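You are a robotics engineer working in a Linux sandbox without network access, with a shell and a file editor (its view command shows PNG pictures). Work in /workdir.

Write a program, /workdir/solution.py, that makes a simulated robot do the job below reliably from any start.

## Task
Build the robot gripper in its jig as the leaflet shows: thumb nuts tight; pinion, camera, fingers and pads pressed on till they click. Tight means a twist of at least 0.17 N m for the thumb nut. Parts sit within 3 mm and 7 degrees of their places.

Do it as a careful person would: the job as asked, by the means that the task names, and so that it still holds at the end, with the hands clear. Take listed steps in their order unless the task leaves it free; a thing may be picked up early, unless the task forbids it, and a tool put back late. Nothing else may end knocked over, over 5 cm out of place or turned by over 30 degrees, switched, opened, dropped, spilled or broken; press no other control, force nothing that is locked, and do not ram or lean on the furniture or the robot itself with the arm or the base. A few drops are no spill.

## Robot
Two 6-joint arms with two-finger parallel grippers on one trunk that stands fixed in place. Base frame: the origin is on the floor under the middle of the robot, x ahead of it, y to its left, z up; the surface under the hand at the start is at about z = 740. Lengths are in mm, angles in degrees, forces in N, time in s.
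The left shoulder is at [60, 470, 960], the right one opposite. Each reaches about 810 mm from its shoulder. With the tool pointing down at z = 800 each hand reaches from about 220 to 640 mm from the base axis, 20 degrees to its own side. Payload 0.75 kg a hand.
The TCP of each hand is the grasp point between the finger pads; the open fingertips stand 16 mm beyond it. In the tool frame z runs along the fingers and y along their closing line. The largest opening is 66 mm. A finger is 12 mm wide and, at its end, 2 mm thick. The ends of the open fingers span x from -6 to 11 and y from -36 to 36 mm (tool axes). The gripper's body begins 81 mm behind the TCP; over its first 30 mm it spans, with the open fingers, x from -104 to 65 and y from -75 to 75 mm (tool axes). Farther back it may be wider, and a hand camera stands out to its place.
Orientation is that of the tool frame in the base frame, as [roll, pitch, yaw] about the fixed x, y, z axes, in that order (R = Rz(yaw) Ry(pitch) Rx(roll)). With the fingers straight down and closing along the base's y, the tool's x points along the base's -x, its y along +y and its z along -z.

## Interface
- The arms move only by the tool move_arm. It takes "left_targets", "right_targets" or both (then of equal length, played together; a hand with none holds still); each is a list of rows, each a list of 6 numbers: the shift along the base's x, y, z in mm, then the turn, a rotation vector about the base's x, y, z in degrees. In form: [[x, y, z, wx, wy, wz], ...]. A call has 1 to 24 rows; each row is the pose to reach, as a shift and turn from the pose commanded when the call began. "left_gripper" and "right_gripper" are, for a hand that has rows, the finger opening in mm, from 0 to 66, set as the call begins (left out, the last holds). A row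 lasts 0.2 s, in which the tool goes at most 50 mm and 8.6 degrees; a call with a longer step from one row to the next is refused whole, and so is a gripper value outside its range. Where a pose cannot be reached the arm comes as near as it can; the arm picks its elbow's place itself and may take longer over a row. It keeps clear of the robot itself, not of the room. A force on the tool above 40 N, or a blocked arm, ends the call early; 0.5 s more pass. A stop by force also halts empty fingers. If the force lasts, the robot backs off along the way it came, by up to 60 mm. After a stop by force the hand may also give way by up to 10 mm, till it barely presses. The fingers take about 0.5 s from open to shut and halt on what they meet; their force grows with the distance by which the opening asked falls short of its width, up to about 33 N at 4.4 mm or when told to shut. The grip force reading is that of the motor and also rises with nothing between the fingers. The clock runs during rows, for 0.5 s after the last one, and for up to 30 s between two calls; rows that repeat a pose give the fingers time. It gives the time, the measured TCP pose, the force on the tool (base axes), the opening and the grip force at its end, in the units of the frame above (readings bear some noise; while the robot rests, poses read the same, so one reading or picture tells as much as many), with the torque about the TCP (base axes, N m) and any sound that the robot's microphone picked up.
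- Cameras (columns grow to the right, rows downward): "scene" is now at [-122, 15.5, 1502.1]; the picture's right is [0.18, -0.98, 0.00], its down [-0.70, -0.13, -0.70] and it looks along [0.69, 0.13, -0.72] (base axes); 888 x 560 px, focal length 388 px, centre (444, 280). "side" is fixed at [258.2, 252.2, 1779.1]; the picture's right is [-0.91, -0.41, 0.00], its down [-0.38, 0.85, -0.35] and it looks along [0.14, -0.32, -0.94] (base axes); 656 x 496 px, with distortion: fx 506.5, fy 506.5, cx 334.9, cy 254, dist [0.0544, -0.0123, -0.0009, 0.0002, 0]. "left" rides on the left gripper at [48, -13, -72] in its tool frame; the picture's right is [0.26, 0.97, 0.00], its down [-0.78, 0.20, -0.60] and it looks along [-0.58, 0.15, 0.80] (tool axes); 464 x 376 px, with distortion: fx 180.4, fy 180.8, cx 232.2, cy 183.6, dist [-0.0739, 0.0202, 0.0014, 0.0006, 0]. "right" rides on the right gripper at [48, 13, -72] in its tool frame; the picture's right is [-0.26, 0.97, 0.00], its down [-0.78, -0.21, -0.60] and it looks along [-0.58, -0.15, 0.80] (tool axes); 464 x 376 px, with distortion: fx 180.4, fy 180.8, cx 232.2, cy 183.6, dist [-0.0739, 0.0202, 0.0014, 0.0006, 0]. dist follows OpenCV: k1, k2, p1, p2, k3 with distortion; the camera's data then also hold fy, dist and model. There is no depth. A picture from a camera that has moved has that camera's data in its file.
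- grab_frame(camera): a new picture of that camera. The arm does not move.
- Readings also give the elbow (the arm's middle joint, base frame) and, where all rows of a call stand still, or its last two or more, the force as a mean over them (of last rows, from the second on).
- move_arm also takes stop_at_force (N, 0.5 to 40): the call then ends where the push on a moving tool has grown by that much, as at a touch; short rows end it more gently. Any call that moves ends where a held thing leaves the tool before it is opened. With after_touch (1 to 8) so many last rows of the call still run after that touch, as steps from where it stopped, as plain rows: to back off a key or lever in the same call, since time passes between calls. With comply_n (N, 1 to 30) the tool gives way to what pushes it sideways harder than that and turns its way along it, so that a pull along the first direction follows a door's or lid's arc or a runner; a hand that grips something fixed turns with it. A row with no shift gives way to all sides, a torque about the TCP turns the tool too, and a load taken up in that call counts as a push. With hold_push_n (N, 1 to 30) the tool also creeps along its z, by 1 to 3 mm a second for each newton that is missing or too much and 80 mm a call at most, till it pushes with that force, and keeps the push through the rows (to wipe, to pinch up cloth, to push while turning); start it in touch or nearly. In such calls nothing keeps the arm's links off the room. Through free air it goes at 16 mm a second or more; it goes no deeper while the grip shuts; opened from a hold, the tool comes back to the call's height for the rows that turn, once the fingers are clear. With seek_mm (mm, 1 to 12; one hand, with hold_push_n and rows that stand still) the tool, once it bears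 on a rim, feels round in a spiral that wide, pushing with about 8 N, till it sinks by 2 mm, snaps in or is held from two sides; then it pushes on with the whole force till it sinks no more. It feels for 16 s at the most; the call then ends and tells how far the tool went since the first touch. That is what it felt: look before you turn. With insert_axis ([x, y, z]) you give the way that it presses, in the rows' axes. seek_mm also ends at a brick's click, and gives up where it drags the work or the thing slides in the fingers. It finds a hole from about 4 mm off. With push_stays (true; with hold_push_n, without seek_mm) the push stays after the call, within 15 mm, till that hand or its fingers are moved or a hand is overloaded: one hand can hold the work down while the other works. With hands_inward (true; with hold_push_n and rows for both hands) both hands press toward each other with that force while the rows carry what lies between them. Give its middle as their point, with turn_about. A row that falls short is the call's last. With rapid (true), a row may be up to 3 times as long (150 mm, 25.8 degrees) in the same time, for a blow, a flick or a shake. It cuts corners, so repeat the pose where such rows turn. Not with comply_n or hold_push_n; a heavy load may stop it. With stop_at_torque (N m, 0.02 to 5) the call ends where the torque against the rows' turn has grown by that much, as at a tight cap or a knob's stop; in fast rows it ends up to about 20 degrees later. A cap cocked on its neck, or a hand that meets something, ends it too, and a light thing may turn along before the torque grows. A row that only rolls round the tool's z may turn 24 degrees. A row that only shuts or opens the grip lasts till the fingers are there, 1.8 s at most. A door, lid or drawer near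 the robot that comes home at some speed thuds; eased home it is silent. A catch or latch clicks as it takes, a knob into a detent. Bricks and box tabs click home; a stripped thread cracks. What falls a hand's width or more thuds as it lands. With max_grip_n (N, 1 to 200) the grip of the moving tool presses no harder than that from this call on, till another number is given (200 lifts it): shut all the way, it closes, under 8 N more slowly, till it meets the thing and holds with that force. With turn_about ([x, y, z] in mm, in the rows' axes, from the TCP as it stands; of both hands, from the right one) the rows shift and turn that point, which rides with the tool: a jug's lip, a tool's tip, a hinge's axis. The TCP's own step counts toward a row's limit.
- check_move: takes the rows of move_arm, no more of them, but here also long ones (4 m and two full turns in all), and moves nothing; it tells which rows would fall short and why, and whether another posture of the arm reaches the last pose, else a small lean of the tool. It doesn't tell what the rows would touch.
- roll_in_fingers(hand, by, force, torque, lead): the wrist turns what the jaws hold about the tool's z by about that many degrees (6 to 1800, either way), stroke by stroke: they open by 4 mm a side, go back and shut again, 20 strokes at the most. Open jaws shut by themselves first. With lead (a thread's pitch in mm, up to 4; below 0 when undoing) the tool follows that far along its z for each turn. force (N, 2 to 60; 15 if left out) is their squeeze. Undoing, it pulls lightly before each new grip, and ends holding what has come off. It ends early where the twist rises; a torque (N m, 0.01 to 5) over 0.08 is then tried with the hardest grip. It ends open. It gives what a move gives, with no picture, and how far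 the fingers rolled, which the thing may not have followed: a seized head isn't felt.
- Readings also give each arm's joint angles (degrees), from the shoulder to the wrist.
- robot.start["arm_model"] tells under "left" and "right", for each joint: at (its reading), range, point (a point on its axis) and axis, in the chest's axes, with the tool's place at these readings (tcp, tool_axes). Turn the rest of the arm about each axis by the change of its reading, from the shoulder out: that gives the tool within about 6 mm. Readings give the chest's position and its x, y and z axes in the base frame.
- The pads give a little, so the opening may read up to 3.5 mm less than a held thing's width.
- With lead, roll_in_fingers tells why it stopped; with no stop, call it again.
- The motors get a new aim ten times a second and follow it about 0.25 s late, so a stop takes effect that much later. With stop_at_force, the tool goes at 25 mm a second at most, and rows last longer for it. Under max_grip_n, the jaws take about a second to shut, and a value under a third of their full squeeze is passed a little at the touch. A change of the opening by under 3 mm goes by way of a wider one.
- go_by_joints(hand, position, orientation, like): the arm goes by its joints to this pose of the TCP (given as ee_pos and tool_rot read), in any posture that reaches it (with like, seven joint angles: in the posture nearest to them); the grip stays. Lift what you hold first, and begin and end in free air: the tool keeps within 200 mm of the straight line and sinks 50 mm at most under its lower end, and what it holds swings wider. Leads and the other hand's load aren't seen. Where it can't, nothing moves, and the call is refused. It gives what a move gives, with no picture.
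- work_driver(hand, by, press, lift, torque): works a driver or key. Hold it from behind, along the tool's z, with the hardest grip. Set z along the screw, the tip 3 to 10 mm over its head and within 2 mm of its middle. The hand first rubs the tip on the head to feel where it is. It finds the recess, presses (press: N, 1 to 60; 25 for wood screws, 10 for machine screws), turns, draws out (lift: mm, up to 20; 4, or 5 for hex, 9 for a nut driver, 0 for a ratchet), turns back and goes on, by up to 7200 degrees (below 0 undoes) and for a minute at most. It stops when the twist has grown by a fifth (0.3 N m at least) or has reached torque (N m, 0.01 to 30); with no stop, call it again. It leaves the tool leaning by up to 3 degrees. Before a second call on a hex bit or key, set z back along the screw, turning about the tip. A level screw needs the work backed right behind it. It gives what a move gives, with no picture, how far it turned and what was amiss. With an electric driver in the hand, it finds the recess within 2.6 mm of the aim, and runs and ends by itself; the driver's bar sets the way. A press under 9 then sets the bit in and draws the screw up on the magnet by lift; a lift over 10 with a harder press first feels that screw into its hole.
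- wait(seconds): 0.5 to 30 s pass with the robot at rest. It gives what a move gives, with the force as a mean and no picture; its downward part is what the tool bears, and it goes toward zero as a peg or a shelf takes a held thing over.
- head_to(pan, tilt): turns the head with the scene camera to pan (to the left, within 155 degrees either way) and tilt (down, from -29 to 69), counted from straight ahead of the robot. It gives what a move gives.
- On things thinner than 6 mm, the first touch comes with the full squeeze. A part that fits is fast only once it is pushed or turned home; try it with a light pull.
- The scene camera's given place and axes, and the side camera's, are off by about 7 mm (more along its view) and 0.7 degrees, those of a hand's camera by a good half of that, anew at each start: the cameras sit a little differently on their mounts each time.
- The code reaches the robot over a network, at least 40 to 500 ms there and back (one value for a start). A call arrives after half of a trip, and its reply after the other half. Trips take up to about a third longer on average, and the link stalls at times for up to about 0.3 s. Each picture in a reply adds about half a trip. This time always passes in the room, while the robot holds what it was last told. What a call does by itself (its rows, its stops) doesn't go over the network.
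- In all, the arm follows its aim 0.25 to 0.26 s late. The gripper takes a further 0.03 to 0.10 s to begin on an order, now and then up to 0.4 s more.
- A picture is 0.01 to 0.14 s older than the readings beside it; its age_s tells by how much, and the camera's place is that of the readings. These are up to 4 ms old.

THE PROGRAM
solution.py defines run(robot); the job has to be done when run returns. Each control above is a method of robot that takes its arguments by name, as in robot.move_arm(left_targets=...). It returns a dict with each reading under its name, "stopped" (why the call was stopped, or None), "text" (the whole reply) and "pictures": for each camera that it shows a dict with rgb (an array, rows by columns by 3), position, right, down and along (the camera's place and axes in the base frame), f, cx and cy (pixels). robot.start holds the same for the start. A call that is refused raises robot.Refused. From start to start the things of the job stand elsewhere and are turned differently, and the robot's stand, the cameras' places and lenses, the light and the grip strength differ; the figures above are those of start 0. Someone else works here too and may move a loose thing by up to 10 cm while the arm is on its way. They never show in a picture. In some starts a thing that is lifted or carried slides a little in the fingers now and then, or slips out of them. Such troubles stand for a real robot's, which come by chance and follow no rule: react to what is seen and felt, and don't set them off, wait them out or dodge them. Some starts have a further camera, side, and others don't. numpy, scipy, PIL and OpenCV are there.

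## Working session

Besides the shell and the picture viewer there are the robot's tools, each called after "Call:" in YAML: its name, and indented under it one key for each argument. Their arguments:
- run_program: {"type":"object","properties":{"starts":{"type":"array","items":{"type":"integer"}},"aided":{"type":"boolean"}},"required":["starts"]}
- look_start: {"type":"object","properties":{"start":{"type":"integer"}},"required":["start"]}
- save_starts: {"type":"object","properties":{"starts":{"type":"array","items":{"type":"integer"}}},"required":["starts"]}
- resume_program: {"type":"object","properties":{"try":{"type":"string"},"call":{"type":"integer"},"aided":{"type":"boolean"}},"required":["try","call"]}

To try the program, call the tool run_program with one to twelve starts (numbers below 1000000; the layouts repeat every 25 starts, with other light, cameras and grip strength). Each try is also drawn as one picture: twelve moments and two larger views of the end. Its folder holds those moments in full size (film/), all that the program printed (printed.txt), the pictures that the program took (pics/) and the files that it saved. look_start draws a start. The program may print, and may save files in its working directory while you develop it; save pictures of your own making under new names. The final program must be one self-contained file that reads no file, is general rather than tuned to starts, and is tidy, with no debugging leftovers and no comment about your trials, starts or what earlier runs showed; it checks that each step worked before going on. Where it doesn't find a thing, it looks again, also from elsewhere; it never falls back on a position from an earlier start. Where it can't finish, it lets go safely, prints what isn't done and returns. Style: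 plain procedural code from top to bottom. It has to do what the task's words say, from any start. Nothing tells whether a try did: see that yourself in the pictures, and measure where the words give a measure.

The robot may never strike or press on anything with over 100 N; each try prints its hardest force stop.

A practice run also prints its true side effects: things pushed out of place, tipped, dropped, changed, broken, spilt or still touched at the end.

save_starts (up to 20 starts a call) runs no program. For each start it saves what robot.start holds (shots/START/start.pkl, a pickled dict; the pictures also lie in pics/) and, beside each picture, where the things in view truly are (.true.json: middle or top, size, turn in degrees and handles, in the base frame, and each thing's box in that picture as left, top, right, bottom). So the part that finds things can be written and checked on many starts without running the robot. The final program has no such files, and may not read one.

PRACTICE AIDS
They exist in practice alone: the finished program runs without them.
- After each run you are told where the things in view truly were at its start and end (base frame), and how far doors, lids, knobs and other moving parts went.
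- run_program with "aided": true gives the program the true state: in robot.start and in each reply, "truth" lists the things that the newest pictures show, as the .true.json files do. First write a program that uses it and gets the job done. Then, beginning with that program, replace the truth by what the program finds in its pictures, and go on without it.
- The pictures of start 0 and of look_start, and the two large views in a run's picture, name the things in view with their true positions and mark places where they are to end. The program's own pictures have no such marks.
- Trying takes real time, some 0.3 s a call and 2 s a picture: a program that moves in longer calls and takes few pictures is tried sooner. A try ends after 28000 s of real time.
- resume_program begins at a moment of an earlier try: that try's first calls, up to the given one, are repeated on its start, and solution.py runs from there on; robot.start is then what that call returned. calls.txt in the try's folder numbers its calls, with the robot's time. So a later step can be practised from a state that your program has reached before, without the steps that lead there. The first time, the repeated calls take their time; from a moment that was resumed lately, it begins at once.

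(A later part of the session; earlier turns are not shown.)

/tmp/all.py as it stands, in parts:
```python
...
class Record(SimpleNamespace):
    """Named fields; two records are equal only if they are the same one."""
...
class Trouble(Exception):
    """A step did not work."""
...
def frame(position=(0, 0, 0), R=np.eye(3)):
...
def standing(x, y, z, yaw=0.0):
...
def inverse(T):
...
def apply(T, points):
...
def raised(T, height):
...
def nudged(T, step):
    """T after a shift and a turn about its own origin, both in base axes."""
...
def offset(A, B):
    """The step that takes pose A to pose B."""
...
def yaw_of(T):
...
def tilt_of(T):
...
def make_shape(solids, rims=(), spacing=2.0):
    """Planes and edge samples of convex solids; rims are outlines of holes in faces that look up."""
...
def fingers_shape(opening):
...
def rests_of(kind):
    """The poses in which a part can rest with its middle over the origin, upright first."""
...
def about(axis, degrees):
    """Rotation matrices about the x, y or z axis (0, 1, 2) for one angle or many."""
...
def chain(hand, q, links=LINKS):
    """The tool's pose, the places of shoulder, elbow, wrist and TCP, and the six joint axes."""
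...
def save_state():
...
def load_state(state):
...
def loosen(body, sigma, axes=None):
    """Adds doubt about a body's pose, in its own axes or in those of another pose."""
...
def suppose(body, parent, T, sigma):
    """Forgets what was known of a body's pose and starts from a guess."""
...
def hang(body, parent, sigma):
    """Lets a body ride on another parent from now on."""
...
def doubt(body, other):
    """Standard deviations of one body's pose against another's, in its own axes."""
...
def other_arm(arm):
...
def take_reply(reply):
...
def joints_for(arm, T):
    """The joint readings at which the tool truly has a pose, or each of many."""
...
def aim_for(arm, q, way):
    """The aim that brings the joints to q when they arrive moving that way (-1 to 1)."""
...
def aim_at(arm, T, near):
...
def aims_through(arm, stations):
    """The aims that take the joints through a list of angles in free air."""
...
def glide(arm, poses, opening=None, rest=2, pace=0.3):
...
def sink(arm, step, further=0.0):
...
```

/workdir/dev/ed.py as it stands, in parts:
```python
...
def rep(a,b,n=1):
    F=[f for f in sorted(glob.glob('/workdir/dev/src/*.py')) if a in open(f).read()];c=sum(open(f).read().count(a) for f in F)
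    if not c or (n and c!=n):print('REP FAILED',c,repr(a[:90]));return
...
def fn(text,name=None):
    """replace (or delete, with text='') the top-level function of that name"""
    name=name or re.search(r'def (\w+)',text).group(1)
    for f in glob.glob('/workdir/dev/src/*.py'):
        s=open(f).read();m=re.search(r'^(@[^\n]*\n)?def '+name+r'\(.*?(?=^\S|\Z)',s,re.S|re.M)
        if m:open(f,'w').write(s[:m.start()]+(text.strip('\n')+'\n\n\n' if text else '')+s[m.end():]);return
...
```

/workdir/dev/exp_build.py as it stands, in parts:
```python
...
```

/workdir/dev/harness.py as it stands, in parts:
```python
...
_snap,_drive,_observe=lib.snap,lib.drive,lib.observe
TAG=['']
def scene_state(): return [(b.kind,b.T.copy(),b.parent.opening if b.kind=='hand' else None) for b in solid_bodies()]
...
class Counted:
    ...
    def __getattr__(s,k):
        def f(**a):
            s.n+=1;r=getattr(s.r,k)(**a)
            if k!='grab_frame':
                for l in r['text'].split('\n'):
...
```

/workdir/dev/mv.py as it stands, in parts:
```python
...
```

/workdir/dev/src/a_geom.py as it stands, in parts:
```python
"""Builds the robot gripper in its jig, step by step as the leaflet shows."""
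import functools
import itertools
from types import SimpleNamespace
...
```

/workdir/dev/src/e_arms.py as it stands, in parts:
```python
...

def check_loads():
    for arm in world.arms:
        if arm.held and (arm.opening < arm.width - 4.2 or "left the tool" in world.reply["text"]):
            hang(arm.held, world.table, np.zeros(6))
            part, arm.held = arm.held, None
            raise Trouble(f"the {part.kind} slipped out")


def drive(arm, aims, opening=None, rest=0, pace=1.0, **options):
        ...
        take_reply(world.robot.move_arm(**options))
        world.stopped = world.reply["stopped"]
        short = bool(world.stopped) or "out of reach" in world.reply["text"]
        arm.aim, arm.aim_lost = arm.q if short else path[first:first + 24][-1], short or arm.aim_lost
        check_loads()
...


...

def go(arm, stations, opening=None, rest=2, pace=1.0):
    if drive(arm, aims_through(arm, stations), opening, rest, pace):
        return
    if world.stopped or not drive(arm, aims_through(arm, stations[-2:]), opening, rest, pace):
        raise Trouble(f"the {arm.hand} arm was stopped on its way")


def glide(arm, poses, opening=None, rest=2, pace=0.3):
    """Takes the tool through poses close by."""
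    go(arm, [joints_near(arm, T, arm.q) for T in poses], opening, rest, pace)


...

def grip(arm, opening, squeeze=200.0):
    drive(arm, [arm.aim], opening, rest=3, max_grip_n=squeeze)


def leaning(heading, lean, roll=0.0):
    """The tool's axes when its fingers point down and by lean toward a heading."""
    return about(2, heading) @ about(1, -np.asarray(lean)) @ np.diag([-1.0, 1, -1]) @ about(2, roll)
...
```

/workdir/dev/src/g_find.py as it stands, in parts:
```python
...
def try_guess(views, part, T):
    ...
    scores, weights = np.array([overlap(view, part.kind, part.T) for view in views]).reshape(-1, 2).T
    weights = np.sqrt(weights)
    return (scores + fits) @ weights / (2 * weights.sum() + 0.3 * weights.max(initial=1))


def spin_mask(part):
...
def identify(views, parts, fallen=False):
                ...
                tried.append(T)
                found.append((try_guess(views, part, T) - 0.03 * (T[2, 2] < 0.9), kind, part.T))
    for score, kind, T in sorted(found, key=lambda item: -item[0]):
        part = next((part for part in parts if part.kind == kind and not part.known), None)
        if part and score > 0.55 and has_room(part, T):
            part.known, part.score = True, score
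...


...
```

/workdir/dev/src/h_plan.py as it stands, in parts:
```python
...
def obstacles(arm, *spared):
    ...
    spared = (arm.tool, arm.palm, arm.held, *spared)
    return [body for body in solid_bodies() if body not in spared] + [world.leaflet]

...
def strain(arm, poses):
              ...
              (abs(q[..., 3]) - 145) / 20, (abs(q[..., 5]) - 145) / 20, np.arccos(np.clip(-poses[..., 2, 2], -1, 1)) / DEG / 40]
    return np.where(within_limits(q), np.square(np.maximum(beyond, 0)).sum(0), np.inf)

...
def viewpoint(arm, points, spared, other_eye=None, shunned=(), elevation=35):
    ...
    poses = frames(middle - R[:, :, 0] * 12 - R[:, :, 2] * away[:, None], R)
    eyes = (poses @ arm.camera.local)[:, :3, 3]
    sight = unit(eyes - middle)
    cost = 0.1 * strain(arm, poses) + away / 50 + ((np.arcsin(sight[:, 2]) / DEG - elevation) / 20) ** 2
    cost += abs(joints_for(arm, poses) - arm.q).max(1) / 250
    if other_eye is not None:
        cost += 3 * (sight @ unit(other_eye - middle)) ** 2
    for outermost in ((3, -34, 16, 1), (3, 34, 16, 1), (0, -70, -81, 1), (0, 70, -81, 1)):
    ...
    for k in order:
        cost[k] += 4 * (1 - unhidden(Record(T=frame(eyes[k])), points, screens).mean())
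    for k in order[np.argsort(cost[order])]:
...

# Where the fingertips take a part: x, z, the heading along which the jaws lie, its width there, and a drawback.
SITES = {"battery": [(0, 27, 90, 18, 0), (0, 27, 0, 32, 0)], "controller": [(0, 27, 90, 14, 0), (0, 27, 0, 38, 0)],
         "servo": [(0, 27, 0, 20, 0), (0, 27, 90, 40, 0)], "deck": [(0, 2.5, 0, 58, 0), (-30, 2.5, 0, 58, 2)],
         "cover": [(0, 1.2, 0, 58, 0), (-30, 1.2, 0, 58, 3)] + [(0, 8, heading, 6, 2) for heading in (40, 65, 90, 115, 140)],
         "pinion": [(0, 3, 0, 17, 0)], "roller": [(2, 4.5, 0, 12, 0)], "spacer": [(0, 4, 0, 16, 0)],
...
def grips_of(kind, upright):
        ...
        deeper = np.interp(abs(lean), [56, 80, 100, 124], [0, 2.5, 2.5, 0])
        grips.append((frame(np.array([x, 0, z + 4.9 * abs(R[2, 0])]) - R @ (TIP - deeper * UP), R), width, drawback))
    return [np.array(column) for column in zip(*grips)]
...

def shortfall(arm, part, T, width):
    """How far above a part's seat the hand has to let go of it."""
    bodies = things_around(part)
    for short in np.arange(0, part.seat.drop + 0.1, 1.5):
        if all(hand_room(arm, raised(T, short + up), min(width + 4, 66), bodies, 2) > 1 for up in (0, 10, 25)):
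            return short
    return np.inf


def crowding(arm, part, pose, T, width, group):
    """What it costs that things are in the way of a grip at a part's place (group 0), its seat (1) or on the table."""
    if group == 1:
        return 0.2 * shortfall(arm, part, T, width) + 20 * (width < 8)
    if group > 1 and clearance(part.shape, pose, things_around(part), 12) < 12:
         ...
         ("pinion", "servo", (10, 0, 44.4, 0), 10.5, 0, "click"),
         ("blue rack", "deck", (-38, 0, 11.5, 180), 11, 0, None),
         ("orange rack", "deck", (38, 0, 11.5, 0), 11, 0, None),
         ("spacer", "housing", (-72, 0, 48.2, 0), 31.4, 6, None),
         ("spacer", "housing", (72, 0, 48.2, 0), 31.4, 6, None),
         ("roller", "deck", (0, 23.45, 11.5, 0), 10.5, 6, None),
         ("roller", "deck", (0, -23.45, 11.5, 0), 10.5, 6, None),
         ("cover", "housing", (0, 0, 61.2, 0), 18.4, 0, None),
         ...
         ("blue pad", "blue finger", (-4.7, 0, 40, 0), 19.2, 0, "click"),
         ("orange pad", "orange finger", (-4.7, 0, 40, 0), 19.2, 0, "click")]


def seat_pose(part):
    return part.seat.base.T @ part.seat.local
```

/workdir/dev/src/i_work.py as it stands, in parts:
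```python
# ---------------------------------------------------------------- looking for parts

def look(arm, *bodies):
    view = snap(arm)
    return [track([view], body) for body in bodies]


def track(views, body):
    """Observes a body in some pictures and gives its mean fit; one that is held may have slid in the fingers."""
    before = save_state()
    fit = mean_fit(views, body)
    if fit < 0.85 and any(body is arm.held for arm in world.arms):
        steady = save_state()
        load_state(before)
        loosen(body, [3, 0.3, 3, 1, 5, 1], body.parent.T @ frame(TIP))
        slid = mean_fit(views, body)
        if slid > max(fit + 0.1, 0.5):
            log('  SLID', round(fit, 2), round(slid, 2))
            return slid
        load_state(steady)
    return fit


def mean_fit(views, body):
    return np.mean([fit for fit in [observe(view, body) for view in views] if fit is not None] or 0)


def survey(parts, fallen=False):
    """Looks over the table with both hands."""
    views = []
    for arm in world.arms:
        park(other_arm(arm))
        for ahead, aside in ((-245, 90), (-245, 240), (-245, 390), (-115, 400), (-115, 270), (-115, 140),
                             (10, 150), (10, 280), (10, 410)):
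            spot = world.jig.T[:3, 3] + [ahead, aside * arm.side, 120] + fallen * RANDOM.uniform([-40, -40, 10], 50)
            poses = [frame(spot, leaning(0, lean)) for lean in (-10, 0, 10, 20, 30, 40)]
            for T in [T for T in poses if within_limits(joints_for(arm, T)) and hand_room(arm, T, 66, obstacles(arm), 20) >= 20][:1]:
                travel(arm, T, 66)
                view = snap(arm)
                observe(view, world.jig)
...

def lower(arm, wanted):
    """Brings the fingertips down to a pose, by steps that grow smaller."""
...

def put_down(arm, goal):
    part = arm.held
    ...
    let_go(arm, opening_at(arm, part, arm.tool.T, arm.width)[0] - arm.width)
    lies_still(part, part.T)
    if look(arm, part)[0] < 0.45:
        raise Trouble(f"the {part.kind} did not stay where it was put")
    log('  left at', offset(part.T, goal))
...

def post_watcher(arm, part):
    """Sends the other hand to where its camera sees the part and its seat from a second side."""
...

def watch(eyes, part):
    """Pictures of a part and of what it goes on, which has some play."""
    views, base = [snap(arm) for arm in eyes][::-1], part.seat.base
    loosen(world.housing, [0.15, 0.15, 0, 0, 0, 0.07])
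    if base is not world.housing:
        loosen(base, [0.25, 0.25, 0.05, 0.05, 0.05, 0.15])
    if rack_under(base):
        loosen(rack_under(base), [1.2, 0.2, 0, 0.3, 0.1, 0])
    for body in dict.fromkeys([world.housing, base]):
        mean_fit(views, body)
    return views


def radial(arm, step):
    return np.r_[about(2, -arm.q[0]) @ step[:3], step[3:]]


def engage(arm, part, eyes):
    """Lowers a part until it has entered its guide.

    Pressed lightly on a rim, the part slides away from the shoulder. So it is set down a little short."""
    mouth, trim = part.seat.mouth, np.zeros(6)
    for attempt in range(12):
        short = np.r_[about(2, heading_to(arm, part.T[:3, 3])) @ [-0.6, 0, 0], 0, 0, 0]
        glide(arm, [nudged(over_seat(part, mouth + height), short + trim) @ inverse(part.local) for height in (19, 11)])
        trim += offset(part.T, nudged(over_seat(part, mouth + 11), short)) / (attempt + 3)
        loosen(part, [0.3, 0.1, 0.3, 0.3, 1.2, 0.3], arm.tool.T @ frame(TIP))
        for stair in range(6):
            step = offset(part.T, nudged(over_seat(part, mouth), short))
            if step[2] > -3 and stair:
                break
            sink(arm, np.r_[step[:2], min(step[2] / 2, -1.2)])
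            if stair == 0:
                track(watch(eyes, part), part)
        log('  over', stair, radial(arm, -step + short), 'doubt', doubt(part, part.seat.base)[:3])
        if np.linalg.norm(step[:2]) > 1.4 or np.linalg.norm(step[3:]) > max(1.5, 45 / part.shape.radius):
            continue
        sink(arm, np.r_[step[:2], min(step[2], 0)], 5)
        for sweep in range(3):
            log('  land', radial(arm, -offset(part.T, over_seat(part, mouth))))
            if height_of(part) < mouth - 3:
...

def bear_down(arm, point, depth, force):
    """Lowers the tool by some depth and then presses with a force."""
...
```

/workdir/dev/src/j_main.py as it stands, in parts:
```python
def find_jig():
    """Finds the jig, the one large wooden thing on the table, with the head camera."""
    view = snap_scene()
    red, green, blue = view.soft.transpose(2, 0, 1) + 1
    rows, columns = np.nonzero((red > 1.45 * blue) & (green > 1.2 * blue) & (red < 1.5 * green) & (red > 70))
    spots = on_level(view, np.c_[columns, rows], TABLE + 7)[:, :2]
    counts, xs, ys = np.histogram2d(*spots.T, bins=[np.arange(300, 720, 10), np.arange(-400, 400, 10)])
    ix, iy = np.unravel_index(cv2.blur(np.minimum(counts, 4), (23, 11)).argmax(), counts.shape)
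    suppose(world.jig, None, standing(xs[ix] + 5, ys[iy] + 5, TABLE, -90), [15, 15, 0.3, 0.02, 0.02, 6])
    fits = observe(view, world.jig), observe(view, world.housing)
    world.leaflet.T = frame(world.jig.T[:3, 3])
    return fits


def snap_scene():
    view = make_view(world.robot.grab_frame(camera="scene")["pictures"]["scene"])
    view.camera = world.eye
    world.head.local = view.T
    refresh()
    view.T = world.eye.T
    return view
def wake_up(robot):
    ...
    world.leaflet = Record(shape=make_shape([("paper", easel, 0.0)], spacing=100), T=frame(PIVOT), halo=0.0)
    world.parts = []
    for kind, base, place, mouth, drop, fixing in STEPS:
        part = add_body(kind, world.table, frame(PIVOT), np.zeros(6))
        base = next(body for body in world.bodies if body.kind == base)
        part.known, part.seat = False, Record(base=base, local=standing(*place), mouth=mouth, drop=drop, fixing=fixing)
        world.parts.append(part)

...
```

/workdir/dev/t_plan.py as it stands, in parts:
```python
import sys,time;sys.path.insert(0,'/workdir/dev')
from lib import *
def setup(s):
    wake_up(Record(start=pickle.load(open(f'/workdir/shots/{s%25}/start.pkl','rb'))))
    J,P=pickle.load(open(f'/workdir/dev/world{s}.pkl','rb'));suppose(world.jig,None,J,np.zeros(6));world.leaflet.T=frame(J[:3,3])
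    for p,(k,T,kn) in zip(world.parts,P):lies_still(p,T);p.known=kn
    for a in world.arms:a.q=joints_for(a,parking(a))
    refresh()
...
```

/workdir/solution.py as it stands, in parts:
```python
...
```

```bash
cd /workdir/dev; cp -r src src_028; ./e <<'E'
# --- finder
rep('''    weights = np.sqrt(weights)
''','''    weights = np.sqrt(weights)
    if len(views) > 2:
        weights[np.argmin(scores + fits)] *= 0.2
''')
rep("score > 0.55","score > 0.52")
rep("- 0.03 * (T[2, 2] < 0.9)","- 0.04 * (T[2, 2] < 0.9)")
fn('',"measure")
# --- arms
fn('''
def check_loads():
    for arm in world.arms:
        if arm.held and (arm.opening < arm.width - 4.2 or "left the tool" in world.reply["text"]):
            part, arm.held = arm.held, None
            suppose(part, world.table, standing(*part.T[:2, 3], TABLE, yaw_of(part.T)), np.zeros(6))
            raise Trouble(f"the {part.kind} slipped out")
''')
rep('''        world.stopped = world.reply["stopped"]
        short = bool(world.stopped) or "out of reach" in world.reply["text"]
''','''        short = bool(world.reply["stopped"]) or "out of reach" in world.reply["text"]
''')
fn('''
def go(arm, stations, opening=None, rest=2, pace=1.0):
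    """Takes the joints through a list of angles. After a halt that no obstacle caused, it goes on from there."""
    for _ in range(3):
        if drive(arm, aims_through(arm, stations), opening, rest, pace):
            return
        if world.reply["stopped"] and "left the tool" not in world.reply["text"]:
            break
        stations = stations[max(np.argmin([abs(q - arm.q).max() for q in stations]) - 1, 0):]
    raise Trouble(f"the {arm.hand} arm was stopped on its way")
''')
fn('''
def grip(arm, opening, squeeze=200.0):
    for _ in range(2):
        if drive(arm, [arm.aim], opening, rest=3, max_grip_n=squeeze):
            break
''')
# --- planner
rep("if body not in spared] + [world.leaflet]","if body not in spared] + [world.leaflet, world.trunk]")
rep('''    return np.where(within_limits(q), np.square(np.maximum(beyond, 0)).sum(0), np.inf)''',
'''    heel = poses @ np.array([(-106, y, z, 1) for y in (-22, 22) for z in (-95, -117)] + [(-23, y, -90, 1) for y in (-70, 70)]).T
    on_trunk = ((heel[..., 0, :] < 200) & (heel[..., 2, :] < 855)).any(-1)
    return np.where(within_limits(q) & ~on_trunk, np.square(np.maximum(beyond, 0)).sum(0), np.inf)''')
rep('''    world.parts = []
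''','''    world.trunk = Record(shape=make_shape([box("robot", -200, 182, -560, 560, 740, 837)], spacing=100), T=np.eye(4), halo=0.0)
    world.parts = []
''')
rep('''    eyes = (poses @ arm.camera.local)[:, :3, 3]
''','''    cameras = poses @ arm.camera.local
    eyes = cameras[:, :3, 3]
    seen = (points - eyes[:, None]) @ cameras[:, :3, :3]
''')
rep('''    cost += abs(joints_for(arm, poses) - arm.q).max(1) / 250
''','''    cost += abs(joints_for(arm, poses) - arm.q).max(1) / 250
    cost += 8 * (abs(seen[..., :2]) > seen[..., 2:] * [1.15, 0.9]).any(2).mean(1)
''')
rep('''        cost[k] += 4 * (1 - unhidden(Record(T=frame(eyes[k])), points, screens).mean())''',
'''        fingers = Record(shape=fingers_shape(66), T=poses[k], halo=0.6)
        cost[k] += 4 * (1 - unhidden(Record(T=cameras[k]), points, screens + [fingers]).mean())''')
rep('''# Where the fingertips take a part: x, z, the heading along which the jaws lie, its width there, and a drawback.''',
'''# Where the fingertips take a part: how far ahead, how high, the heading along which the jaws lie,
# the part's width there, and a drawback.''')
rep('''SITES = {"battery": [(0, 27, 90, 18, 0), (0, 27, 0, 32, 0)], "controller": [(0, 27, 90, 14, 0), (0, 27, 0, 38, 0)],
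         "servo": [(0, 27, 0, 20, 0), (0, 27, 90, 40, 0)], "deck"''','''SITES = {"battery": [(0, 27, 90, 18, 0), (0, 27, 0, 32, 0), (0, 33.5, 90, 18, 9)],
         "controller": [(0, 27, 90, 14, 0), (0, 27, 0, 38, 0), (0, 33.5, 90, 14, 9)],
         "servo": [(0, 27, 0, 20, 0), (0, 27, 90, 40, 0), (0, 33.5, 90, 40, 9)], "deck"''')
rep("[(0, 8, heading, 6, 2) for heading","[(2, 6.6, heading, 6, 3) for heading")
rep("frame(np.array([x, 0, z + 4.9 * abs(R[2, 0])]) - R @","frame(about(2, heading) @ [x, 0, z + 4.9 * abs(R[2, 0])] - R @")
fn('''
def shortfall(arm, part, T, width):
    """How far above a part's seat the hand has to let go of it, and the room that it has there."""
    bodies = things_around(part)
    for short in [THREAD] if part.seat.fixing == "screw" else np.arange(0, part.seat.drop + 0.1, 1.5):
        room = min(hand_room(arm, raised(T, short + up), min(width + 4, 66), bodies, 2) for up in (0, 10, 25))
        if room > 1:
            break
    return short, room
''')
rep('''        return 0.2 * shortfall(arm, part, T, width) + 20 * (width < 8)''',
'''        short, room = shortfall(arm, part, T, width)
        return 0.2 * short + 4 * max(1 - room, 0) ** 2 + 20 * (width < 8) if room > -1.5 else np.inf''')
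rep('''("blue rack", "deck", (-38, 0, 11.5, 180), 11, 0''','''("blue rack", "deck", (-37.9, 0, 11.5, 180), 4.8, 0''')
rep('''("orange rack", "deck", (38, 0, 11.5, 0), 11, 0''','''("orange rack", "deck", (37.9, 0, 11.5, 0), 4.8, 0''')
rep("(0, 23.45, 11.5, 0), 10.5","(0, 23.95, 11.5, 0), 10.5")
rep("(0, -23.45, 11.5, 0), 10.5","(0, -23.6, 11.5, 0), 10.5")
rep('''19.2, 0, "click")]


def seat_pose(part):
    return part.seat.base.T @ part.seat.local
''','''19.2, 0, "click")]
THREAD = 6.2


def seat_pose(part):
    return part.seat.base.T @ part.seat.local


def over_seat(part, height):
    return seat_pose(part) @ frame(height * UP)


def height_of(part):
    return (inverse(seat_pose(part)) @ part.T)[2, 3]


def lift_of(part):
    """How far the highest side of a part is above its seat."""
    return (apply(inverse(seat_pose(part)) @ part.T, part.shape.corners) - part.shape.corners)[:, 2].max()


def rack_under(part):
    """The rack on which a part rides, if any."""
    while part is not world.housing and not part.kind.endswith("rack"):
        part = part.seat.base
    return None if part is world.housing else part


def place_of(part):
    return part.T if part is world.housing else place_of(part.seat.base) @ part.seat.local


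def rack_error(part):
    """How far a part that rides on a rack has to go along the housing to be in its place."""
    return (place_of(part) - part.T)[:3, 3] @ world.housing.T[:3, 0] if rack_under(part) else 0.0
''')
rep("import functools\n","import contextlib\nimport functools\n")
E
python - <<'E'
import re
s=open('/workdir/dev/src/i_work.py').read()
def old(n):return re.search(r'^def '+n+r'\(.*?(?=^\S|\Z)',s,re.S|re.M).group(0)
new='''# ---------------------------------------------------------------- looking for parts

def look(arm, *bodies):
    view = snap(arm)
    return [track([view], body) for body in bodies]


def mean_fit(views, body):
    return np.mean([fit for fit in [observe(view, body) for view in views] if fit is not None] or 0)


def unsettle(part, scale):
    """Allows for a sudden shift of a part in the fingers, on the table or with its rack; tells whether it can make one."""
    if any(part is arm.held for arm in world.arms):
        loosen(part, scale * np.array([3, 0.3, 3, 1.5, 5, 1.5]), part.parent.T @ frame(TIP))
    elif part.parent is world.table:
        loosen(part, scale * np.array([3, 3, 0, 0, 0, 3]), frame(part.T[:3, 3]))
    elif part in world.parts and rack_under(part):
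        loosen(rack_under(part), [2.5 * scale, 0, 0, 0, 0, 0])
    else:
        return False
    return True


def track(views, body):
    """Observes a body in some pictures and gives its mean fit; where that is poor, it tries whether the body has shifted."""
    before = save_state()
    fit, best = mean_fit(views, body), save_state()
    for scale, enough in ((1.0, 0.85), (2.5, 0.7)):
        if fit < enough:
            load_state(before)
            if unsettle(body, scale) and (shifted := mean_fit(views, body)) > max(fit + 0.1, 0.45 + 0.05 * scale):
                log('  SLID', body.kind, scale, round(fit, 2), round(shifted, 2))
                fit, best = shifted, save_state()
            load_state(best)
    return fit


'''+old('survey')+'''def some_points(part, T):
    return apply(T, part.shape.probes[::len(part.shape.probes) // 24 + 1])


def close_views(part):
    """Pictures of a part's place from two sides, by a hand that can see it."""
    views = []
    for arm in sorted(world.arms, key=lambda arm: -arm.side * part.T[1, 3]):
        park(other_arm(arm))
        for elevation in (60, 42):
            T = viewpoint(arm, some_points(part, part.T), [part], views[-1].T[:3, 3] if views else None, elevation=elevation)
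            if T is not None:
                travel(arm, T, 66)
                views.append(keep_view(snap(arm)))
        if views:
            break
    return views


def locate(part):
    """Looks for a part where it was last known to be, and then all over the table."""
    for attempt in range(3):
        fallen = part.touched or attempt == 2
        if not part.known:
            log('  SURVEY')
            survey([other for other in world.parts if not other.known], fallen, 1.0)
        if part.known:
            identify(close_views(part), [part], fallen)
        if part.known:
            log('PART', part.kind, round(part.score, 2), part.T[:3, 3], round(yaw_of(part.T)), round(tilt_of(part.T)), said(part.kind))
            return
    raise Trouble(f"the {part.kind} is nowhere to be seen")


# ---------------------------------------------------------------- taking and setting down

'''+old('lower')+old('take').replace("    lower(arm","    part.touched = True\n    lower(arm")+old('pick')+old('let_go')+old('put_down').replace("    lies_still(part, part.T)\n","    lies_still(part, part.T)\n    part.at_seat = False\n")+'''def resting_place(arm):
    """Where on the table a hand can set down what it holds."""
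    part = arm.held
    poses = np.array([standing(*spot, TABLE, yaw) @ rests_of(part.kind)[0] for spot in free_spots(part) for yaw in range(0, 360, 15)])
    tools = poses @ inverse(part.local)
    cost = strain(arm, tools) + np.linalg.norm(poses[:, :3, 3] - part.T[:3, 3], axis=1) / 200
    for k in np.argsort(cost)[:40]:
        if cost[k] + crowding(arm, part, poses[k], tools[k], arm.width, 2) < 8:
            return poses[k]
    return arm.taken_at


# ---------------------------------------------------------------- looking at the work

'''+old('post_watcher')+'''def watch(eyes, part):
    """Pictures of a part and of what it goes on, which has some play."""
    views, base = [snap(arm) for arm in eyes][::-1], part.seat.base
    plates = [plate for plate in world.parts if plate.built and plate.kind in ("deck", "cover")]
    loosen(world.housing, [0.15, 0.15, 0, 0, 0, 0.07])
    mean_fit(views, world.housing)
    if rack_under(base):
        loosen(rack_under(base), [1.2, 0.2, 0, 0.4, 0.15, 0])
    for body in dict.fromkeys(plates[-1:] + [base] * (base is not world.housing)):
        loosen(body, [0.25, 0.25, 0.05, 0.05, 0.05, 0.15])
        track(views, body)
    return views


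def check_seat(part, views):
    """Notes whether the pictures show a part at its seat, and whether it is down in it or stuck above."""
    hang(part, part.seat.base, np.zeros(6))
    before, tried, play = save_state(), [], [2 * (part is rack_under(part)), 0, 0, 0, 0, 0]
    for height in np.arange(0, max(part.seat.mouth, 11) + 2, 4):
        suppose(part, part.seat.base, over_seat(part, height), spin_mask(part) * [0.8, 0.8, 1.6, 2.5, 2.5, 1.5] + play)
        tried.append(Record(fit=mean_fit(views, part), height=height_of(part), lift=lift_of(part), T=part.T))
        load_state(before)
    free = max(tried, key=lambda guess: guess.fit)
    rest = np.clip(free.height, 0, THREAD) if part.seat.fixing == "screw" else 0
    suppose(part, part.seat.base, over_seat(part, rest), spin_mask(part) * [0.6, 0.6, 0.5, 0.4, 0.4, 1.2] + play)
    fit = track(views, part)
    log('SEATED', part.kind, round(fit, 2), offset(np.eye(4), inverse(seat_pose(part)) @ part.T), 'free', round(free.fit, 2), offset(np.eye(4), inverse(seat_pose(part)) @ free.T), round(rack_error(part), 1), said(part.kind))
    part.located = max(fit, free.fit) > 0.52
    part.seated = part.located and (fit > free.fit - 0.05 or free.lift < rest + 3.6)
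    if not part.seated:
        load_state(before)
        lies_still(part, free.T if part.located else part.T)


def inspect(part):
    """Looks at a part's seat with both hands."""
    eyes, part.known = [], True
    for arm in RANDOM.permutation(world.arms):
        T = viewpoint(arm, some_points(part, over_seat(part, 6)), [part], eyes[0].camera.T[:3, 3] if eyes else None,
                      [Record(shape=part.shape, T=over_seat(part, part.seat.mouth), halo=-50.0)], RANDOM.uniform(30, 45))
        if T is not None:
            travel(arm, T, 66)
            eyes.append(arm)
    check_seat(part, watch(eyes, part))


# ---------------------------------------------------------------- fitting a part

def radial(arm, step):
    return np.r_[about(2, -arm.q[0]) @ step[:3], step[3:]]


def hover(arm, part, eyes, rim, aside):
    """Steps down to just over a rim and gives the step that is left."""
    loosen(part, [0.3, 0.1, 0.3, 0.3, 1.2, 0.3], arm.tool.T @ frame(TIP))
    way = height_of(part) - rim + 1
    for stair in range(7):
        step = offset(part.T, nudged(over_seat(part, rim), aside))
        if stair and (step[2] > -3 or way < 0):
            break
        down = max(-step[2] / 2, 1.2)
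        sink(arm, np.r_[step[:2], -down])
        way -= down
        if stair == 0:
            track(watch(eyes, part), part)
    log('  over', stair, radial(arm, -step + aside), round(rim, 1), 'doubt', doubt(part, part.seat.base)[:3])
    return step


def land(arm, part, rim, step):
    """Sets a part down and tells whether it passed the rim. Pressed on a rim, it slides away from the shoulder."""
    for down in (max(-step[2], 0), 1.25):
        sink(arm, np.r_[step[:2], -down], 5)
        step = offset(part.T, over_seat(part, rim))
        log('  land', radial(arm, -step))
        if step[2] > 2.5 or step[:3] @ about(2, arm.q[0])[:, 0] < -0.9:
            break
    return step[2] > 2.5


'''+old('bear_down')+old('clicked')+'''def press_home(arm, part, eyes, short):
    """Pushes a part down its guide to a height, or until it clicks; tells whether it got there."""
    snaps = part.seat.fixing == "click"
    sink(arm, min(short - height_of(part) - 1.5, -1.2) * UP)
    for force in (0.5, 2) + (4, 6.5, 9, 12) * snaps:
        log('  before', force, radial(arm, -offset(part.T, seat_pose(part))), short, world.reply[arm.hand + '_force'])
        if clicked() if snaps else height_of(part) < short + 1.2:
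            break
        bear_down(arm, part.T[:3, 3], max(height_of(part) - short, 0) * (force < 3), force)
    felt = height_of(part)
    relax(arm)
    sprung = height_of(part) - felt
    loosen(part, [0.7, 0.4, 0.7, 1, 1.5, 1], arm.tool.T @ frame(TIP))
    track(watch(eyes, part), part)
    log('  held', round(felt - short, 1), round(sprung, 1), round(lift_of(part) - short, 1), radial(arm, -offset(part.T, seat_pose(part))))
    return clicked() if snaps else lift_of(part) - max(sprung - 0.7, 0) < short + 3


def engage(arm, part, eyes):
    """Brings a part into its seat. Where it comes to rest on a rim, it is lifted and aimed a little differently."""
    rim, trim = part.seat.mouth, np.zeros(6)
    misses = 0
    for attempt in range(20):
        short, room = shortfall(arm, part, seat_pose(part) @ inverse(part.local), arm.width)
        if misses > 7 or room < -4 or not within_limits(joints_for(arm, over_seat(part, rim + 11) @ inverse(part.local))):
            break
        shy = [-0.5 * (part is not rack_under(part)), 0] + min(misses, 3) * RANDOM.uniform([-0.35, -0.3], [0.2, 0.3])
        aside = np.r_[about(2, arm.q[0])[:, :2] @ shy, 0, 0, 0]
        glide(arm, [nudged(over_seat(part, rim + height), aside + trim) @ inverse(part.local) for height in (19, 11)])
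        trim += offset(part.T, nudged(over_seat(part, rim + 11), aside)) / (attempt + 3)
        step = hover(arm, part, eyes, rim, aside)
        slack = 1 + (attempt - misses) / 20
        if (step[2] < -3.5 or np.linalg.norm(step[:2]) + abs(step[5]) * DEG * part.shape.radius > 1.4 * slack
                or np.linalg.norm(step[3:]) > max(1.5, 40 / part.shape.radius) * slack):
            continue
        if land(arm, part, rim, step):
            if press_home(arm, part, eyes, short):
                return
            rim = np.clip(lift_of(part), 4, part.seat.mouth) if part.kind == "deck" else rim
        misses += 1
    raise Trouble(f"the {part.kind} did not find its place")


def slide_home(arm, part):
    for _ in range(10):
        error = rack_error(part)
        if abs(error) < 0.8:
            break
        log('  slide', round(error, 2))
        shift = np.copysign(np.clip(abs(error), 1.2, 2.5), error) * world.housing.T[:3, 0]
        drive(arm, [aim_at(arm, nudged(chain(arm.hand, arm.aim)[0], np.r_[shift, 0, 0, 0]), arm.aim)], rest=1)


def leave_seated(arm, part, eyes):
    slide_home(arm, part)
    let_go(arm, 7)
    check_seat(part, watch(eyes, part))
    if not part.seated:
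        raise Trouble(f"the {part.kind} is not in its seat")


def fit(arm, part):
    world.heard, part.at_seat = "", True
    travel(arm, over_seat(part, max(part.seat.mouth, 11) + 28) @ inverse(part.local))
    eyes = post_watcher(arm, part)
    track(watch(eyes, part), part)
    engage(arm, part, eyes)
    part.seated = True
    leave_seated(arm, part, eyes)


def centre_rack(part):
    """Takes hold of a seated part again and slides it, for as long as its rack is off its place."""
    for attempt in range(5):
        if abs(rack_error(part)) < 1.5 + 0.2 * attempt:
            return
        hop = plan_hop(part, attempt)
        park(other_arm(hop.arm))
        take(part, hop)
        eyes = post_watcher(hop.arm, part)
        track(watch(eyes, part), part)
        leave_seated(hop.arm, part, eyes)
    raise Trouble(f"the {part.kind} is off its place along the housing")


# ---------------------------------------------------------------- screwing

def widest_stroke(part):
    """The arm that can turn a nut farthest in one go, and its tool poses about the nut, in clockwise order."""
    strokes, axis = [], frame(seat_pose(part)[:3, 3])
    for lean, arm in itertools.product(range(20, 50, 5), world.arms):
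        poses, heading = [], heading_to(arm, axis[:3, 3])
        for swing in np.arange(75, -76, -7.5):
            R = leaning(heading + swing, lean)
            T = frame(17 * UP - R @ [2, 0, 7], R)
            q = joints_for(arm, raised(axis, THREAD) @ T)
            easy = within_limits(q) and q[1] < 63 and q[2] > 38 and q[4] > 20
            poses = poses + [T] if easy and hand_room(arm, axis @ T, 38, things_around(part), 3) >= 3 else []
            strokes.append((len(poses) - lean / 9, arm, poses))
    arm, poses = max(strokes, key=lambda stroke: stroke[0])[1:]
    if len(poses) < 4:
        raise Trouble("there is no room to turn the thumb nut")
    return arm, poses


def twist(arm, stations):
    """Takes the hand through a stroke; gives the twist at its end in N m, by how far the wrist lags."""
    go(arm, stations)
    lag = stations[-1] - arm.q
    log('  twist', len(stations), 'op', arm.opening, world.reply[arm.hand + "_grasp_force"], 'lag', round((lag[5] + lag[3] * np.cos(arm.q[4] * DEG)) * STIFFNESS[5] / -arm.tool.T[2, 2], 3), 'read', round(arm.tool.T[:3, 2] @ world.reply[arm.hand + "_ft_torque"] / arm.tool.T[2, 2], 3))
    return (lag[5] + lag[3] * np.cos(arm.q[4] * DEG)) * STIFFNESS[5] / -arm.tool.T[2, 2]


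def nut_height(arm, part):
    """How far a nut still is above its seat."""
    views = watch([arm], part)
    suppose(part, part.seat.base, over_seat(part, np.clip(height_of(part), 0, THREAD)), [0.2, 0.2, 1.5, 1, 1, 0])
    seen = mean_fit(views, part)
    log('  nut', round(seen, 2), offset(seat_pose(part), part.T)[:5], said('nut'))
    if seen < 0.5:
        raise Trouble("the thumb nut is not on its stud")
    return height_of(part)


def tighten(part):
    """Runs a nut down stroke by stroke. The jaws squeeze so hard that they slip on it only well past the twist asked for."""
    arm, stroke = widest_stroke(part)
    park(other_arm(arm))
    travel(arm, raised(frame(part.T[:3, 3]) @ stroke[0], 30), 38)
    height = nut_height(arm, part)
    lower(arm, frame(part.T[:3, 3]) @ stroke[0])
    idle = [twist(arm, [joints_for(arm, frame(part.T[:3, 3]) @ T) for T in stroke[1:]])]
    borne = []
    for count in range(650 // len(stroke)):
        axis = frame(over_seat(part, np.clip(height, 0, THREAD))[:3, 3])
        go(arm, [joints_for(arm, axis @ T) for T in stroke[-2::-1]], rest=1)
        if count % 2 == 0:
            height = nut_height(arm, part)
        grip(arm, 0, 28 if len(borne) < 3 else 200)
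        if abs(arm.opening - 23) > 2.5:
            grip(arm, 38)
            raise Trouble("the thumb nut was not gripped")
        turned = twist(arm, [joints_for(arm, raised(axis, -2.5 if height > 5 else -0.7) @ T) for T in stroke[1:]])
        drive(arm, [aim_for(arm, arm.q, 0)], 38, rest=2, max_grip_n=200)
        if turned - np.median(idle) < 0.12:
            idle, borne = idle + [turned], []
        else:
            borne.append(turned - np.median(idle))
        if len(borne) > 5 or len(borne) > 1 and min(borne[-2:]) > 0.2:
            break
    glide(arm, [raised(arm.tool.T, 30)])
    if nut_height(arm, part) > 2.7 or np.mean(borne[-3:] or 0) < 0.17:
        raise Trouble("the thumb nut did not get tight")


'''
open('/workdir/dev/src/i_work.py','w').write(new)
E
./e <<'E'
rep("def survey(parts, fallen=False):","def survey(parts, fallen=False, whim=0.0):")
rep("+ fallen * RANDOM.uniform","+ whim * RANDOM.uniform")
fn('''
def find_jig():
    """Finds the jig, the one large wooden thing on the table, with the head camera."""
    for pan in (0, -20, 20, 0):
        view = snap_scene()
        red, green, blue = view.soft.transpose(2, 0, 1) + 1
        rows, columns = np.nonzero((red > 1.45 * blue) & (green > 1.2 * blue) & (red < 1.5 * green) & (red > 70))
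        if len(rows):
            spots = on_level(view, np.c_[columns, rows], TABLE + 7)[:, :2]
            counts, xs, ys = np.histogram2d(*spots.T, bins=[np.arange(300, 720, 10), np.arange(-400, 400, 10)])
            ix, iy = np.unravel_index(cv2.blur(np.minimum(counts, 4), (23, 11)).argmax(), counts.shape)
            before = save_state()
            suppose(world.jig, None, standing(xs[ix] + 5, ys[iy] + 5, TABLE, -90), [15, 15, 0.3, 0.02, 0.02, 6])
            if mean_fit([view], world.jig) + mean_fit([view], world.housing) > 1.3:
                world.leaflet.T = frame(world.jig.T[:3, 3])
                return
            load_state(before)
        take_reply(world.robot.head_to(pan=pan, tilt=50))
    raise Trouble("the jig is nowhere to be seen")
''')
rep("def find_jig():","# ---------------------------------------------------------------- getting ready\n\ndef find_jig():")
rep('''        part.known, part.seat = False, Record(base=base, local=standing(*place), mouth=mouth, drop=drop, fixing=fixing)
''','''        part.seat = Record(base=base, local=standing(*place), mouth=mouth, drop=drop, fixing=fixing)
        part.known = part.touched = part.at_seat = part.seated = False
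''')
fn('''
def get_ready():
    for arm in world.arms:
        look(arm, arm.tool)
        go(arm, [joints_for(arm, parking(arm))], 30, 3)
        look(arm, arm.tool)
    find_jig()
    for arm in world.arms:
        calibrate(arm)
    survey(world.parts)


# ---------------------------------------------------------------- the job

PATIENCE = 9000


def free_hands():
    """Sets down what a hand holds, unless that is in its seat, and takes both hands up and away."""
    for attempt, arm in enumerate(3 * sorted(world.arms, key=lambda arm: arm.held is not None)):
        with contextlib.suppress(Trouble, world.robot.Refused):
            part = arm.held
            if part and (part.seated or part.at_seat and part.seat.fixing == "click" and clicked()):
                let_go(arm, 7)
            elif part:
                put_down(arm, resting_place(arm) if attempt < 4 else arm.taken_at)
            park(arm)


def bring(part, whim):
    """Takes a part to its seat, with new grips on the way where they are needed."""
    for _ in range(7):
        hop = plan_hop(part, whim)
        log(' hop', hop.arm.hand, hop.width, 'lean', round(np.arccos(-hop.hold[2, 2]) / DEG), hop.last, joints_for(hop.arm, hop.start @ hop.hold).round(), joints_for(hop.arm, hop.goal @ hop.hold).round())
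        pick(part, hop)
        if hop.last:
            return fit(hop.arm, part)
        put_down(hop.arm, hop.goal)
    raise Trouble(f"the {part.kind} does not come to lie well")


def build_in(part):
    """Does one part's step; after a mishap it looks again and goes on from what it finds."""
    for mishaps in itertools.count():
        part.built = part.located = False
        try:
            if part.at_seat:
                inspect(part)
            if not part.located:
                locate(part)
            if not part.seated or part.seat.fixing == "click" and not clicked():
                part.seated = False
                bring(part, 0.8 * mishaps)
            if part.seat.fixing == "screw":
                tighten(part)
            centre_rack(part)
            part.built = True
            return
        except (Trouble, world.robot.Refused) as trouble:
            log('TROUBLE', trouble)
            free_hands()
            if mishaps > 6 or world.reply["time_s"] > PATIENCE:
                raise


def run(robot):
    wake_up(robot)
    try:
        get_ready()
        # The pads come up twice: a last look at them shows whether the racks have kept their places.
        for part in world.parts + world.parts[-2:]:
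            log.step(part)
            build_in(part)
        print("The gripper is built.")
    except (Trouble, robot.Refused) as trouble:
        print(f"Stopped: {trouble}. Not done:", ", ".join(part.kind for part in world.parts if not part.built))
    free_hands()
''')
E
python - <<'E'
s=open('/workdir/dev/harness.py').read()
s=s.replace("""            s.n+=1;r=getattr(s.r,k)(**a)
""","""            if world.reply['time_s']>CAP[0] or os.path.exists('STOP'):raise RuntimeError('time cap')
            s.n+=1;r=getattr(s.r,k)(**a)
""").replace("TAG=['']","TAG=[''];CAP=[3400]")
s+='''
def step(part):
    k=world.parts.index(part);checkpoint(k+2*part.built);TAG[0]=part.kind
log.step=step
'''
open('/workdir/dev/harness.py','w').write(s)
open('/workdir/dev/exp_build.py','w').write('''import sys
sys.path.insert(0,'/workdir/dev')
from harness import *
@guarded
def run(robot):
    lib.run(Counted(robot))
''')
E
grep -c "def over_seat\|def height_of\|def rack_under" src/*; python t_plan.py 13 2>&1 | cut -c1-130 | tail -22
```

```text
src/a_geom.py:0
src/b_shapes.py:0
src/c_vision.py:0
src/d_world.py:0
src/e_arms.py:0
src/f_look.py:0
src/g_find.py:0
src/h_plan.py:3
src/i_work.py:0
src/j_main.py:0
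deck l w 58 h59 l40 q[57, 66, 44, 67, 65] -> SEAT h-90 l40 q[63, 45, -41, 57, -102] 0s
pinion l w 17 h52 l28 q[27, 124, 59, 30, -118] -> SEAT h-40 l28 q[55, 53, 1, 44, -2] 0s
blue rack r w 10 h0 l0 q[23, 120, 0, 37, 129] -> [367.95 -85.  ] h0 l0 q[42, 82, 0, 56, 51] 0s
blue rack l w 10 h-90 l24 q[56, 57, -18, 47, -136] -> SEAT h-0 l24 q[55, 49, 19, 60, 128] 0s
orange rack r w 10 h-17 l44 q[36, 113, -72, 45, -46] -> SEAT h-0 l44 q[60, 47, -45, 53, -105] 0s
spacer r w 16 h0 l0 q[35, 101, 0, 45, 23] -> [340. -60.] h0 l0 q[45, 81, 0, 55, 55] 0s
spacer l w 16 h-100 l16 q[56, 58, -13, 54, 48] -> SEAT h-50 l16 q[53, 53, -5, 58, 17] 0s
roller l w 12 h-50 l36 q[60, 56, 4, 28, -6] -> SEAT h-10 l36 q[60, 45, 28, 48, -50] 2s
roller l w 12 h-60 l36 q[60, 57, -5, 27, 8] -> SEAT h-0 l36 q[55, 55, 36, 51, -70] 2s
cover l w 6 h-3 l32 q[58, 58, 12, 33, -21] -> [520. 360.] h-60 l32 q[35, 107, -56, 33, 105] 1s
cover l w 58 h30 l40 q[37, 112, 79, 34, 52] -> SEAT h-90 l40 q[60, 45, -40, 58, -104] 0s
thumb nut r w 24 h69 l8 q[56, 56, 6, 62, 135] -> [420.   0.] h20 l8 q[57, 54, -5, 63, -144] 1s
thumb nut l w 24 h0 l16 q[56, 56, 16, 60, -64] -> SEAT h-10 l16 q[52, 49, 8, 65, -32] 1s
   strokes left 15 h16 l20 q[56, 43, 18, 70, -62] h-89 l20 q[56, 43, -18, 70, 62]
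thumb nut r w 24 h1 l28 q[55, 62, -25, 43, 53] -> SEAT h70 l28 q[54, 48, 19, 55, -41] 0s
   strokes right 13 h86 l35 q[58, 45, 32, 59, -66] h-4 l35 q[58, 45, -32, 59, 66]
blue finger r w 22 h0 l0 q[43, 82, 0, 54, 127] -> [360. -60.] h0 l0 q[46, 77, 0, 57, 54] 0s
blue finger l w 22 h-90 l24 q[52, 68, -20, 41, -132] -> SEAT h-0 l24 q[54, 49, 19, 61, 128] 0s
orange finger r w 22 h6 l48 q[39, 110, -134, 21, 150] -> SEAT h-0 l48 q[59, 49, -50, 52, 79] 0s
blue pad r w 24 h0 l0 q[54, 60, 0, 66, -85] -> [360. -60.] h0 l0 q[46, 77, 0, 58, 54] 0s
blue pad l w 16 h-90 l28 q[51, 72, -27, 37, -126] -> SEAT h-0 l28 q[50, 49, 22, 62, 127] 0s
orange pad r w 24 h61 l48 q[62, 58, 59, 37, 93] -> SEAT h90 l48 q[58, 42, 47, 60, 104] 0s
```

```bash
cd /workdir/dev; ./e <<'E'
rep('''    world.heard, part.at_seat = "", True
    travel(arm, over_seat(part, max(part.seat.mouth, 11) + 28) @ inverse(part.local))
''','''    travel(arm, over_seat(part, max(part.seat.mouth, 11) + 28) @ inverse(part.local))
    world.heard, part.at_seat = "", True
''')
rep('''said(part.kind))
            return
''','''said(part.kind))
            part.at_seat = False
            return
''')
rep("key=lambda guess: guess.fit)","key=lambda guess: guess.fit * (guess.height > -2.5))")
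rep("part.located = max(fit, free.fit) > 0.52","part.located = max(fit, free.fit) > (0.52 if part.seated else 0.62)")
rep('''        hop = plan_hop(part, attempt)
''','''        hop = plan_hop(part, attempt)
        hop.hold = inverse(part.T) @ hop.start @ hop.hold
''')
rep("np.median(idle) < 0.12:","np.median(idle) < (0.12 if height < 3.2 else 0.2):")
E
cat > exp_build.py <<'E'
import sys
sys.path.insert(0,'/workdir/dev')
from harness import *
START=int(os.getcwd().split('start')[-1])
def probing(part):
    step(part)
    if not part.built:
        T,known=part.T,part.known;log('ABSENT TEST')
        try:inspect(part)
        except Trouble as e:log('TROUBLE in test',e)
        lies_still(part,T);part.known,part.seated=known,False
if START in(1,3):log.step=probing
@guarded
def run(robot):
    lib.run(Counted(robot))
E
cat > build.py <<'E'
import glob,re,ast
s='\n\n\n'.join(open(f).read().strip('\n') for f in sorted(glob.glob('/workdir/dev/src/*.py')))+'\n'
s=re.sub(r'^ *log(\.step)?\(.*\n','',s,flags=re.M)
s=re.sub(r'^def radial\(.*?(?=^\S)','',s,flags=re.M|re.S)
t=ast.parse(s);open('/workdir/dev/final.py','w').write(s)
names=[n.name for n in t.body if isinstance(n,ast.FunctionDef)]+[n.targets[0].id for n in t.body if isinstance(n,ast.Assign)]
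print(len(s.split('\n')),'lines; unused:',[n for n in names if len(re.findall(r'\b'+n+r'\b',s))<2],'long:',sum(len(l)>130 for l in s.split('\n')))
import builtins,symtable
top=symtable.symtable(s,'s','exec');G={x.get_name() for x in top.get_symbols() if x.is_assigned() or x.is_imported()}|set(dir(builtins))
def walk(tb):
    for x in tb.get_symbols():
        if x.is_global() and x.get_name() not in G:print('UNDEFINED',tb.get_name(),x.get_name())
        if tb.get_type()=='function' and x.is_local() and not x.is_referenced() and x.get_name() not in('_','.0') and not any(x.get_name() in c.get_identifiers() for c in tb.get_children()):print('unused local',tb.get_name(),x.get_name())
    for c in tb.get_children():walk(c)
walk(top)
E
python build.py; cp exp_build.py ../solution.py
(for i in $(seq 500); do free -m | awk '/Mem/{print $7}'; sleep 10; done > /tmp/mem.txt 2>&1 &)
```

```text
2047 lines; unused: ['run'] long: 8
unused local lathe x
unused local lathe y
unused local lathe sides
unused local make_shape number
unused local make_shape keep
unused local make_shape owners
unused local finger_solids opening
unused local finger_solids blade
unused local finger_solids knuckle
unused local finger_solids root
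unused local frustum x
unused local frustum y
unused local frustum shift
unused local pad_model x
unused local pad_model y
unused local edge_distances edge
unused local search body
unused local search picked
unused local weight_torques lumps
unused local drive begin
unused local colours hue
unused local colour_mask view
unused local things_around part
unused local viewpoint spared
unused local free_spots part
unused local free_spots taken
unused local plan_hop spot
unused local look view
unused local mean_fit body
unused local survey spot
unused local lower trim
unused local engage trim
unused local tighten axis
unused local build_in trouble
```

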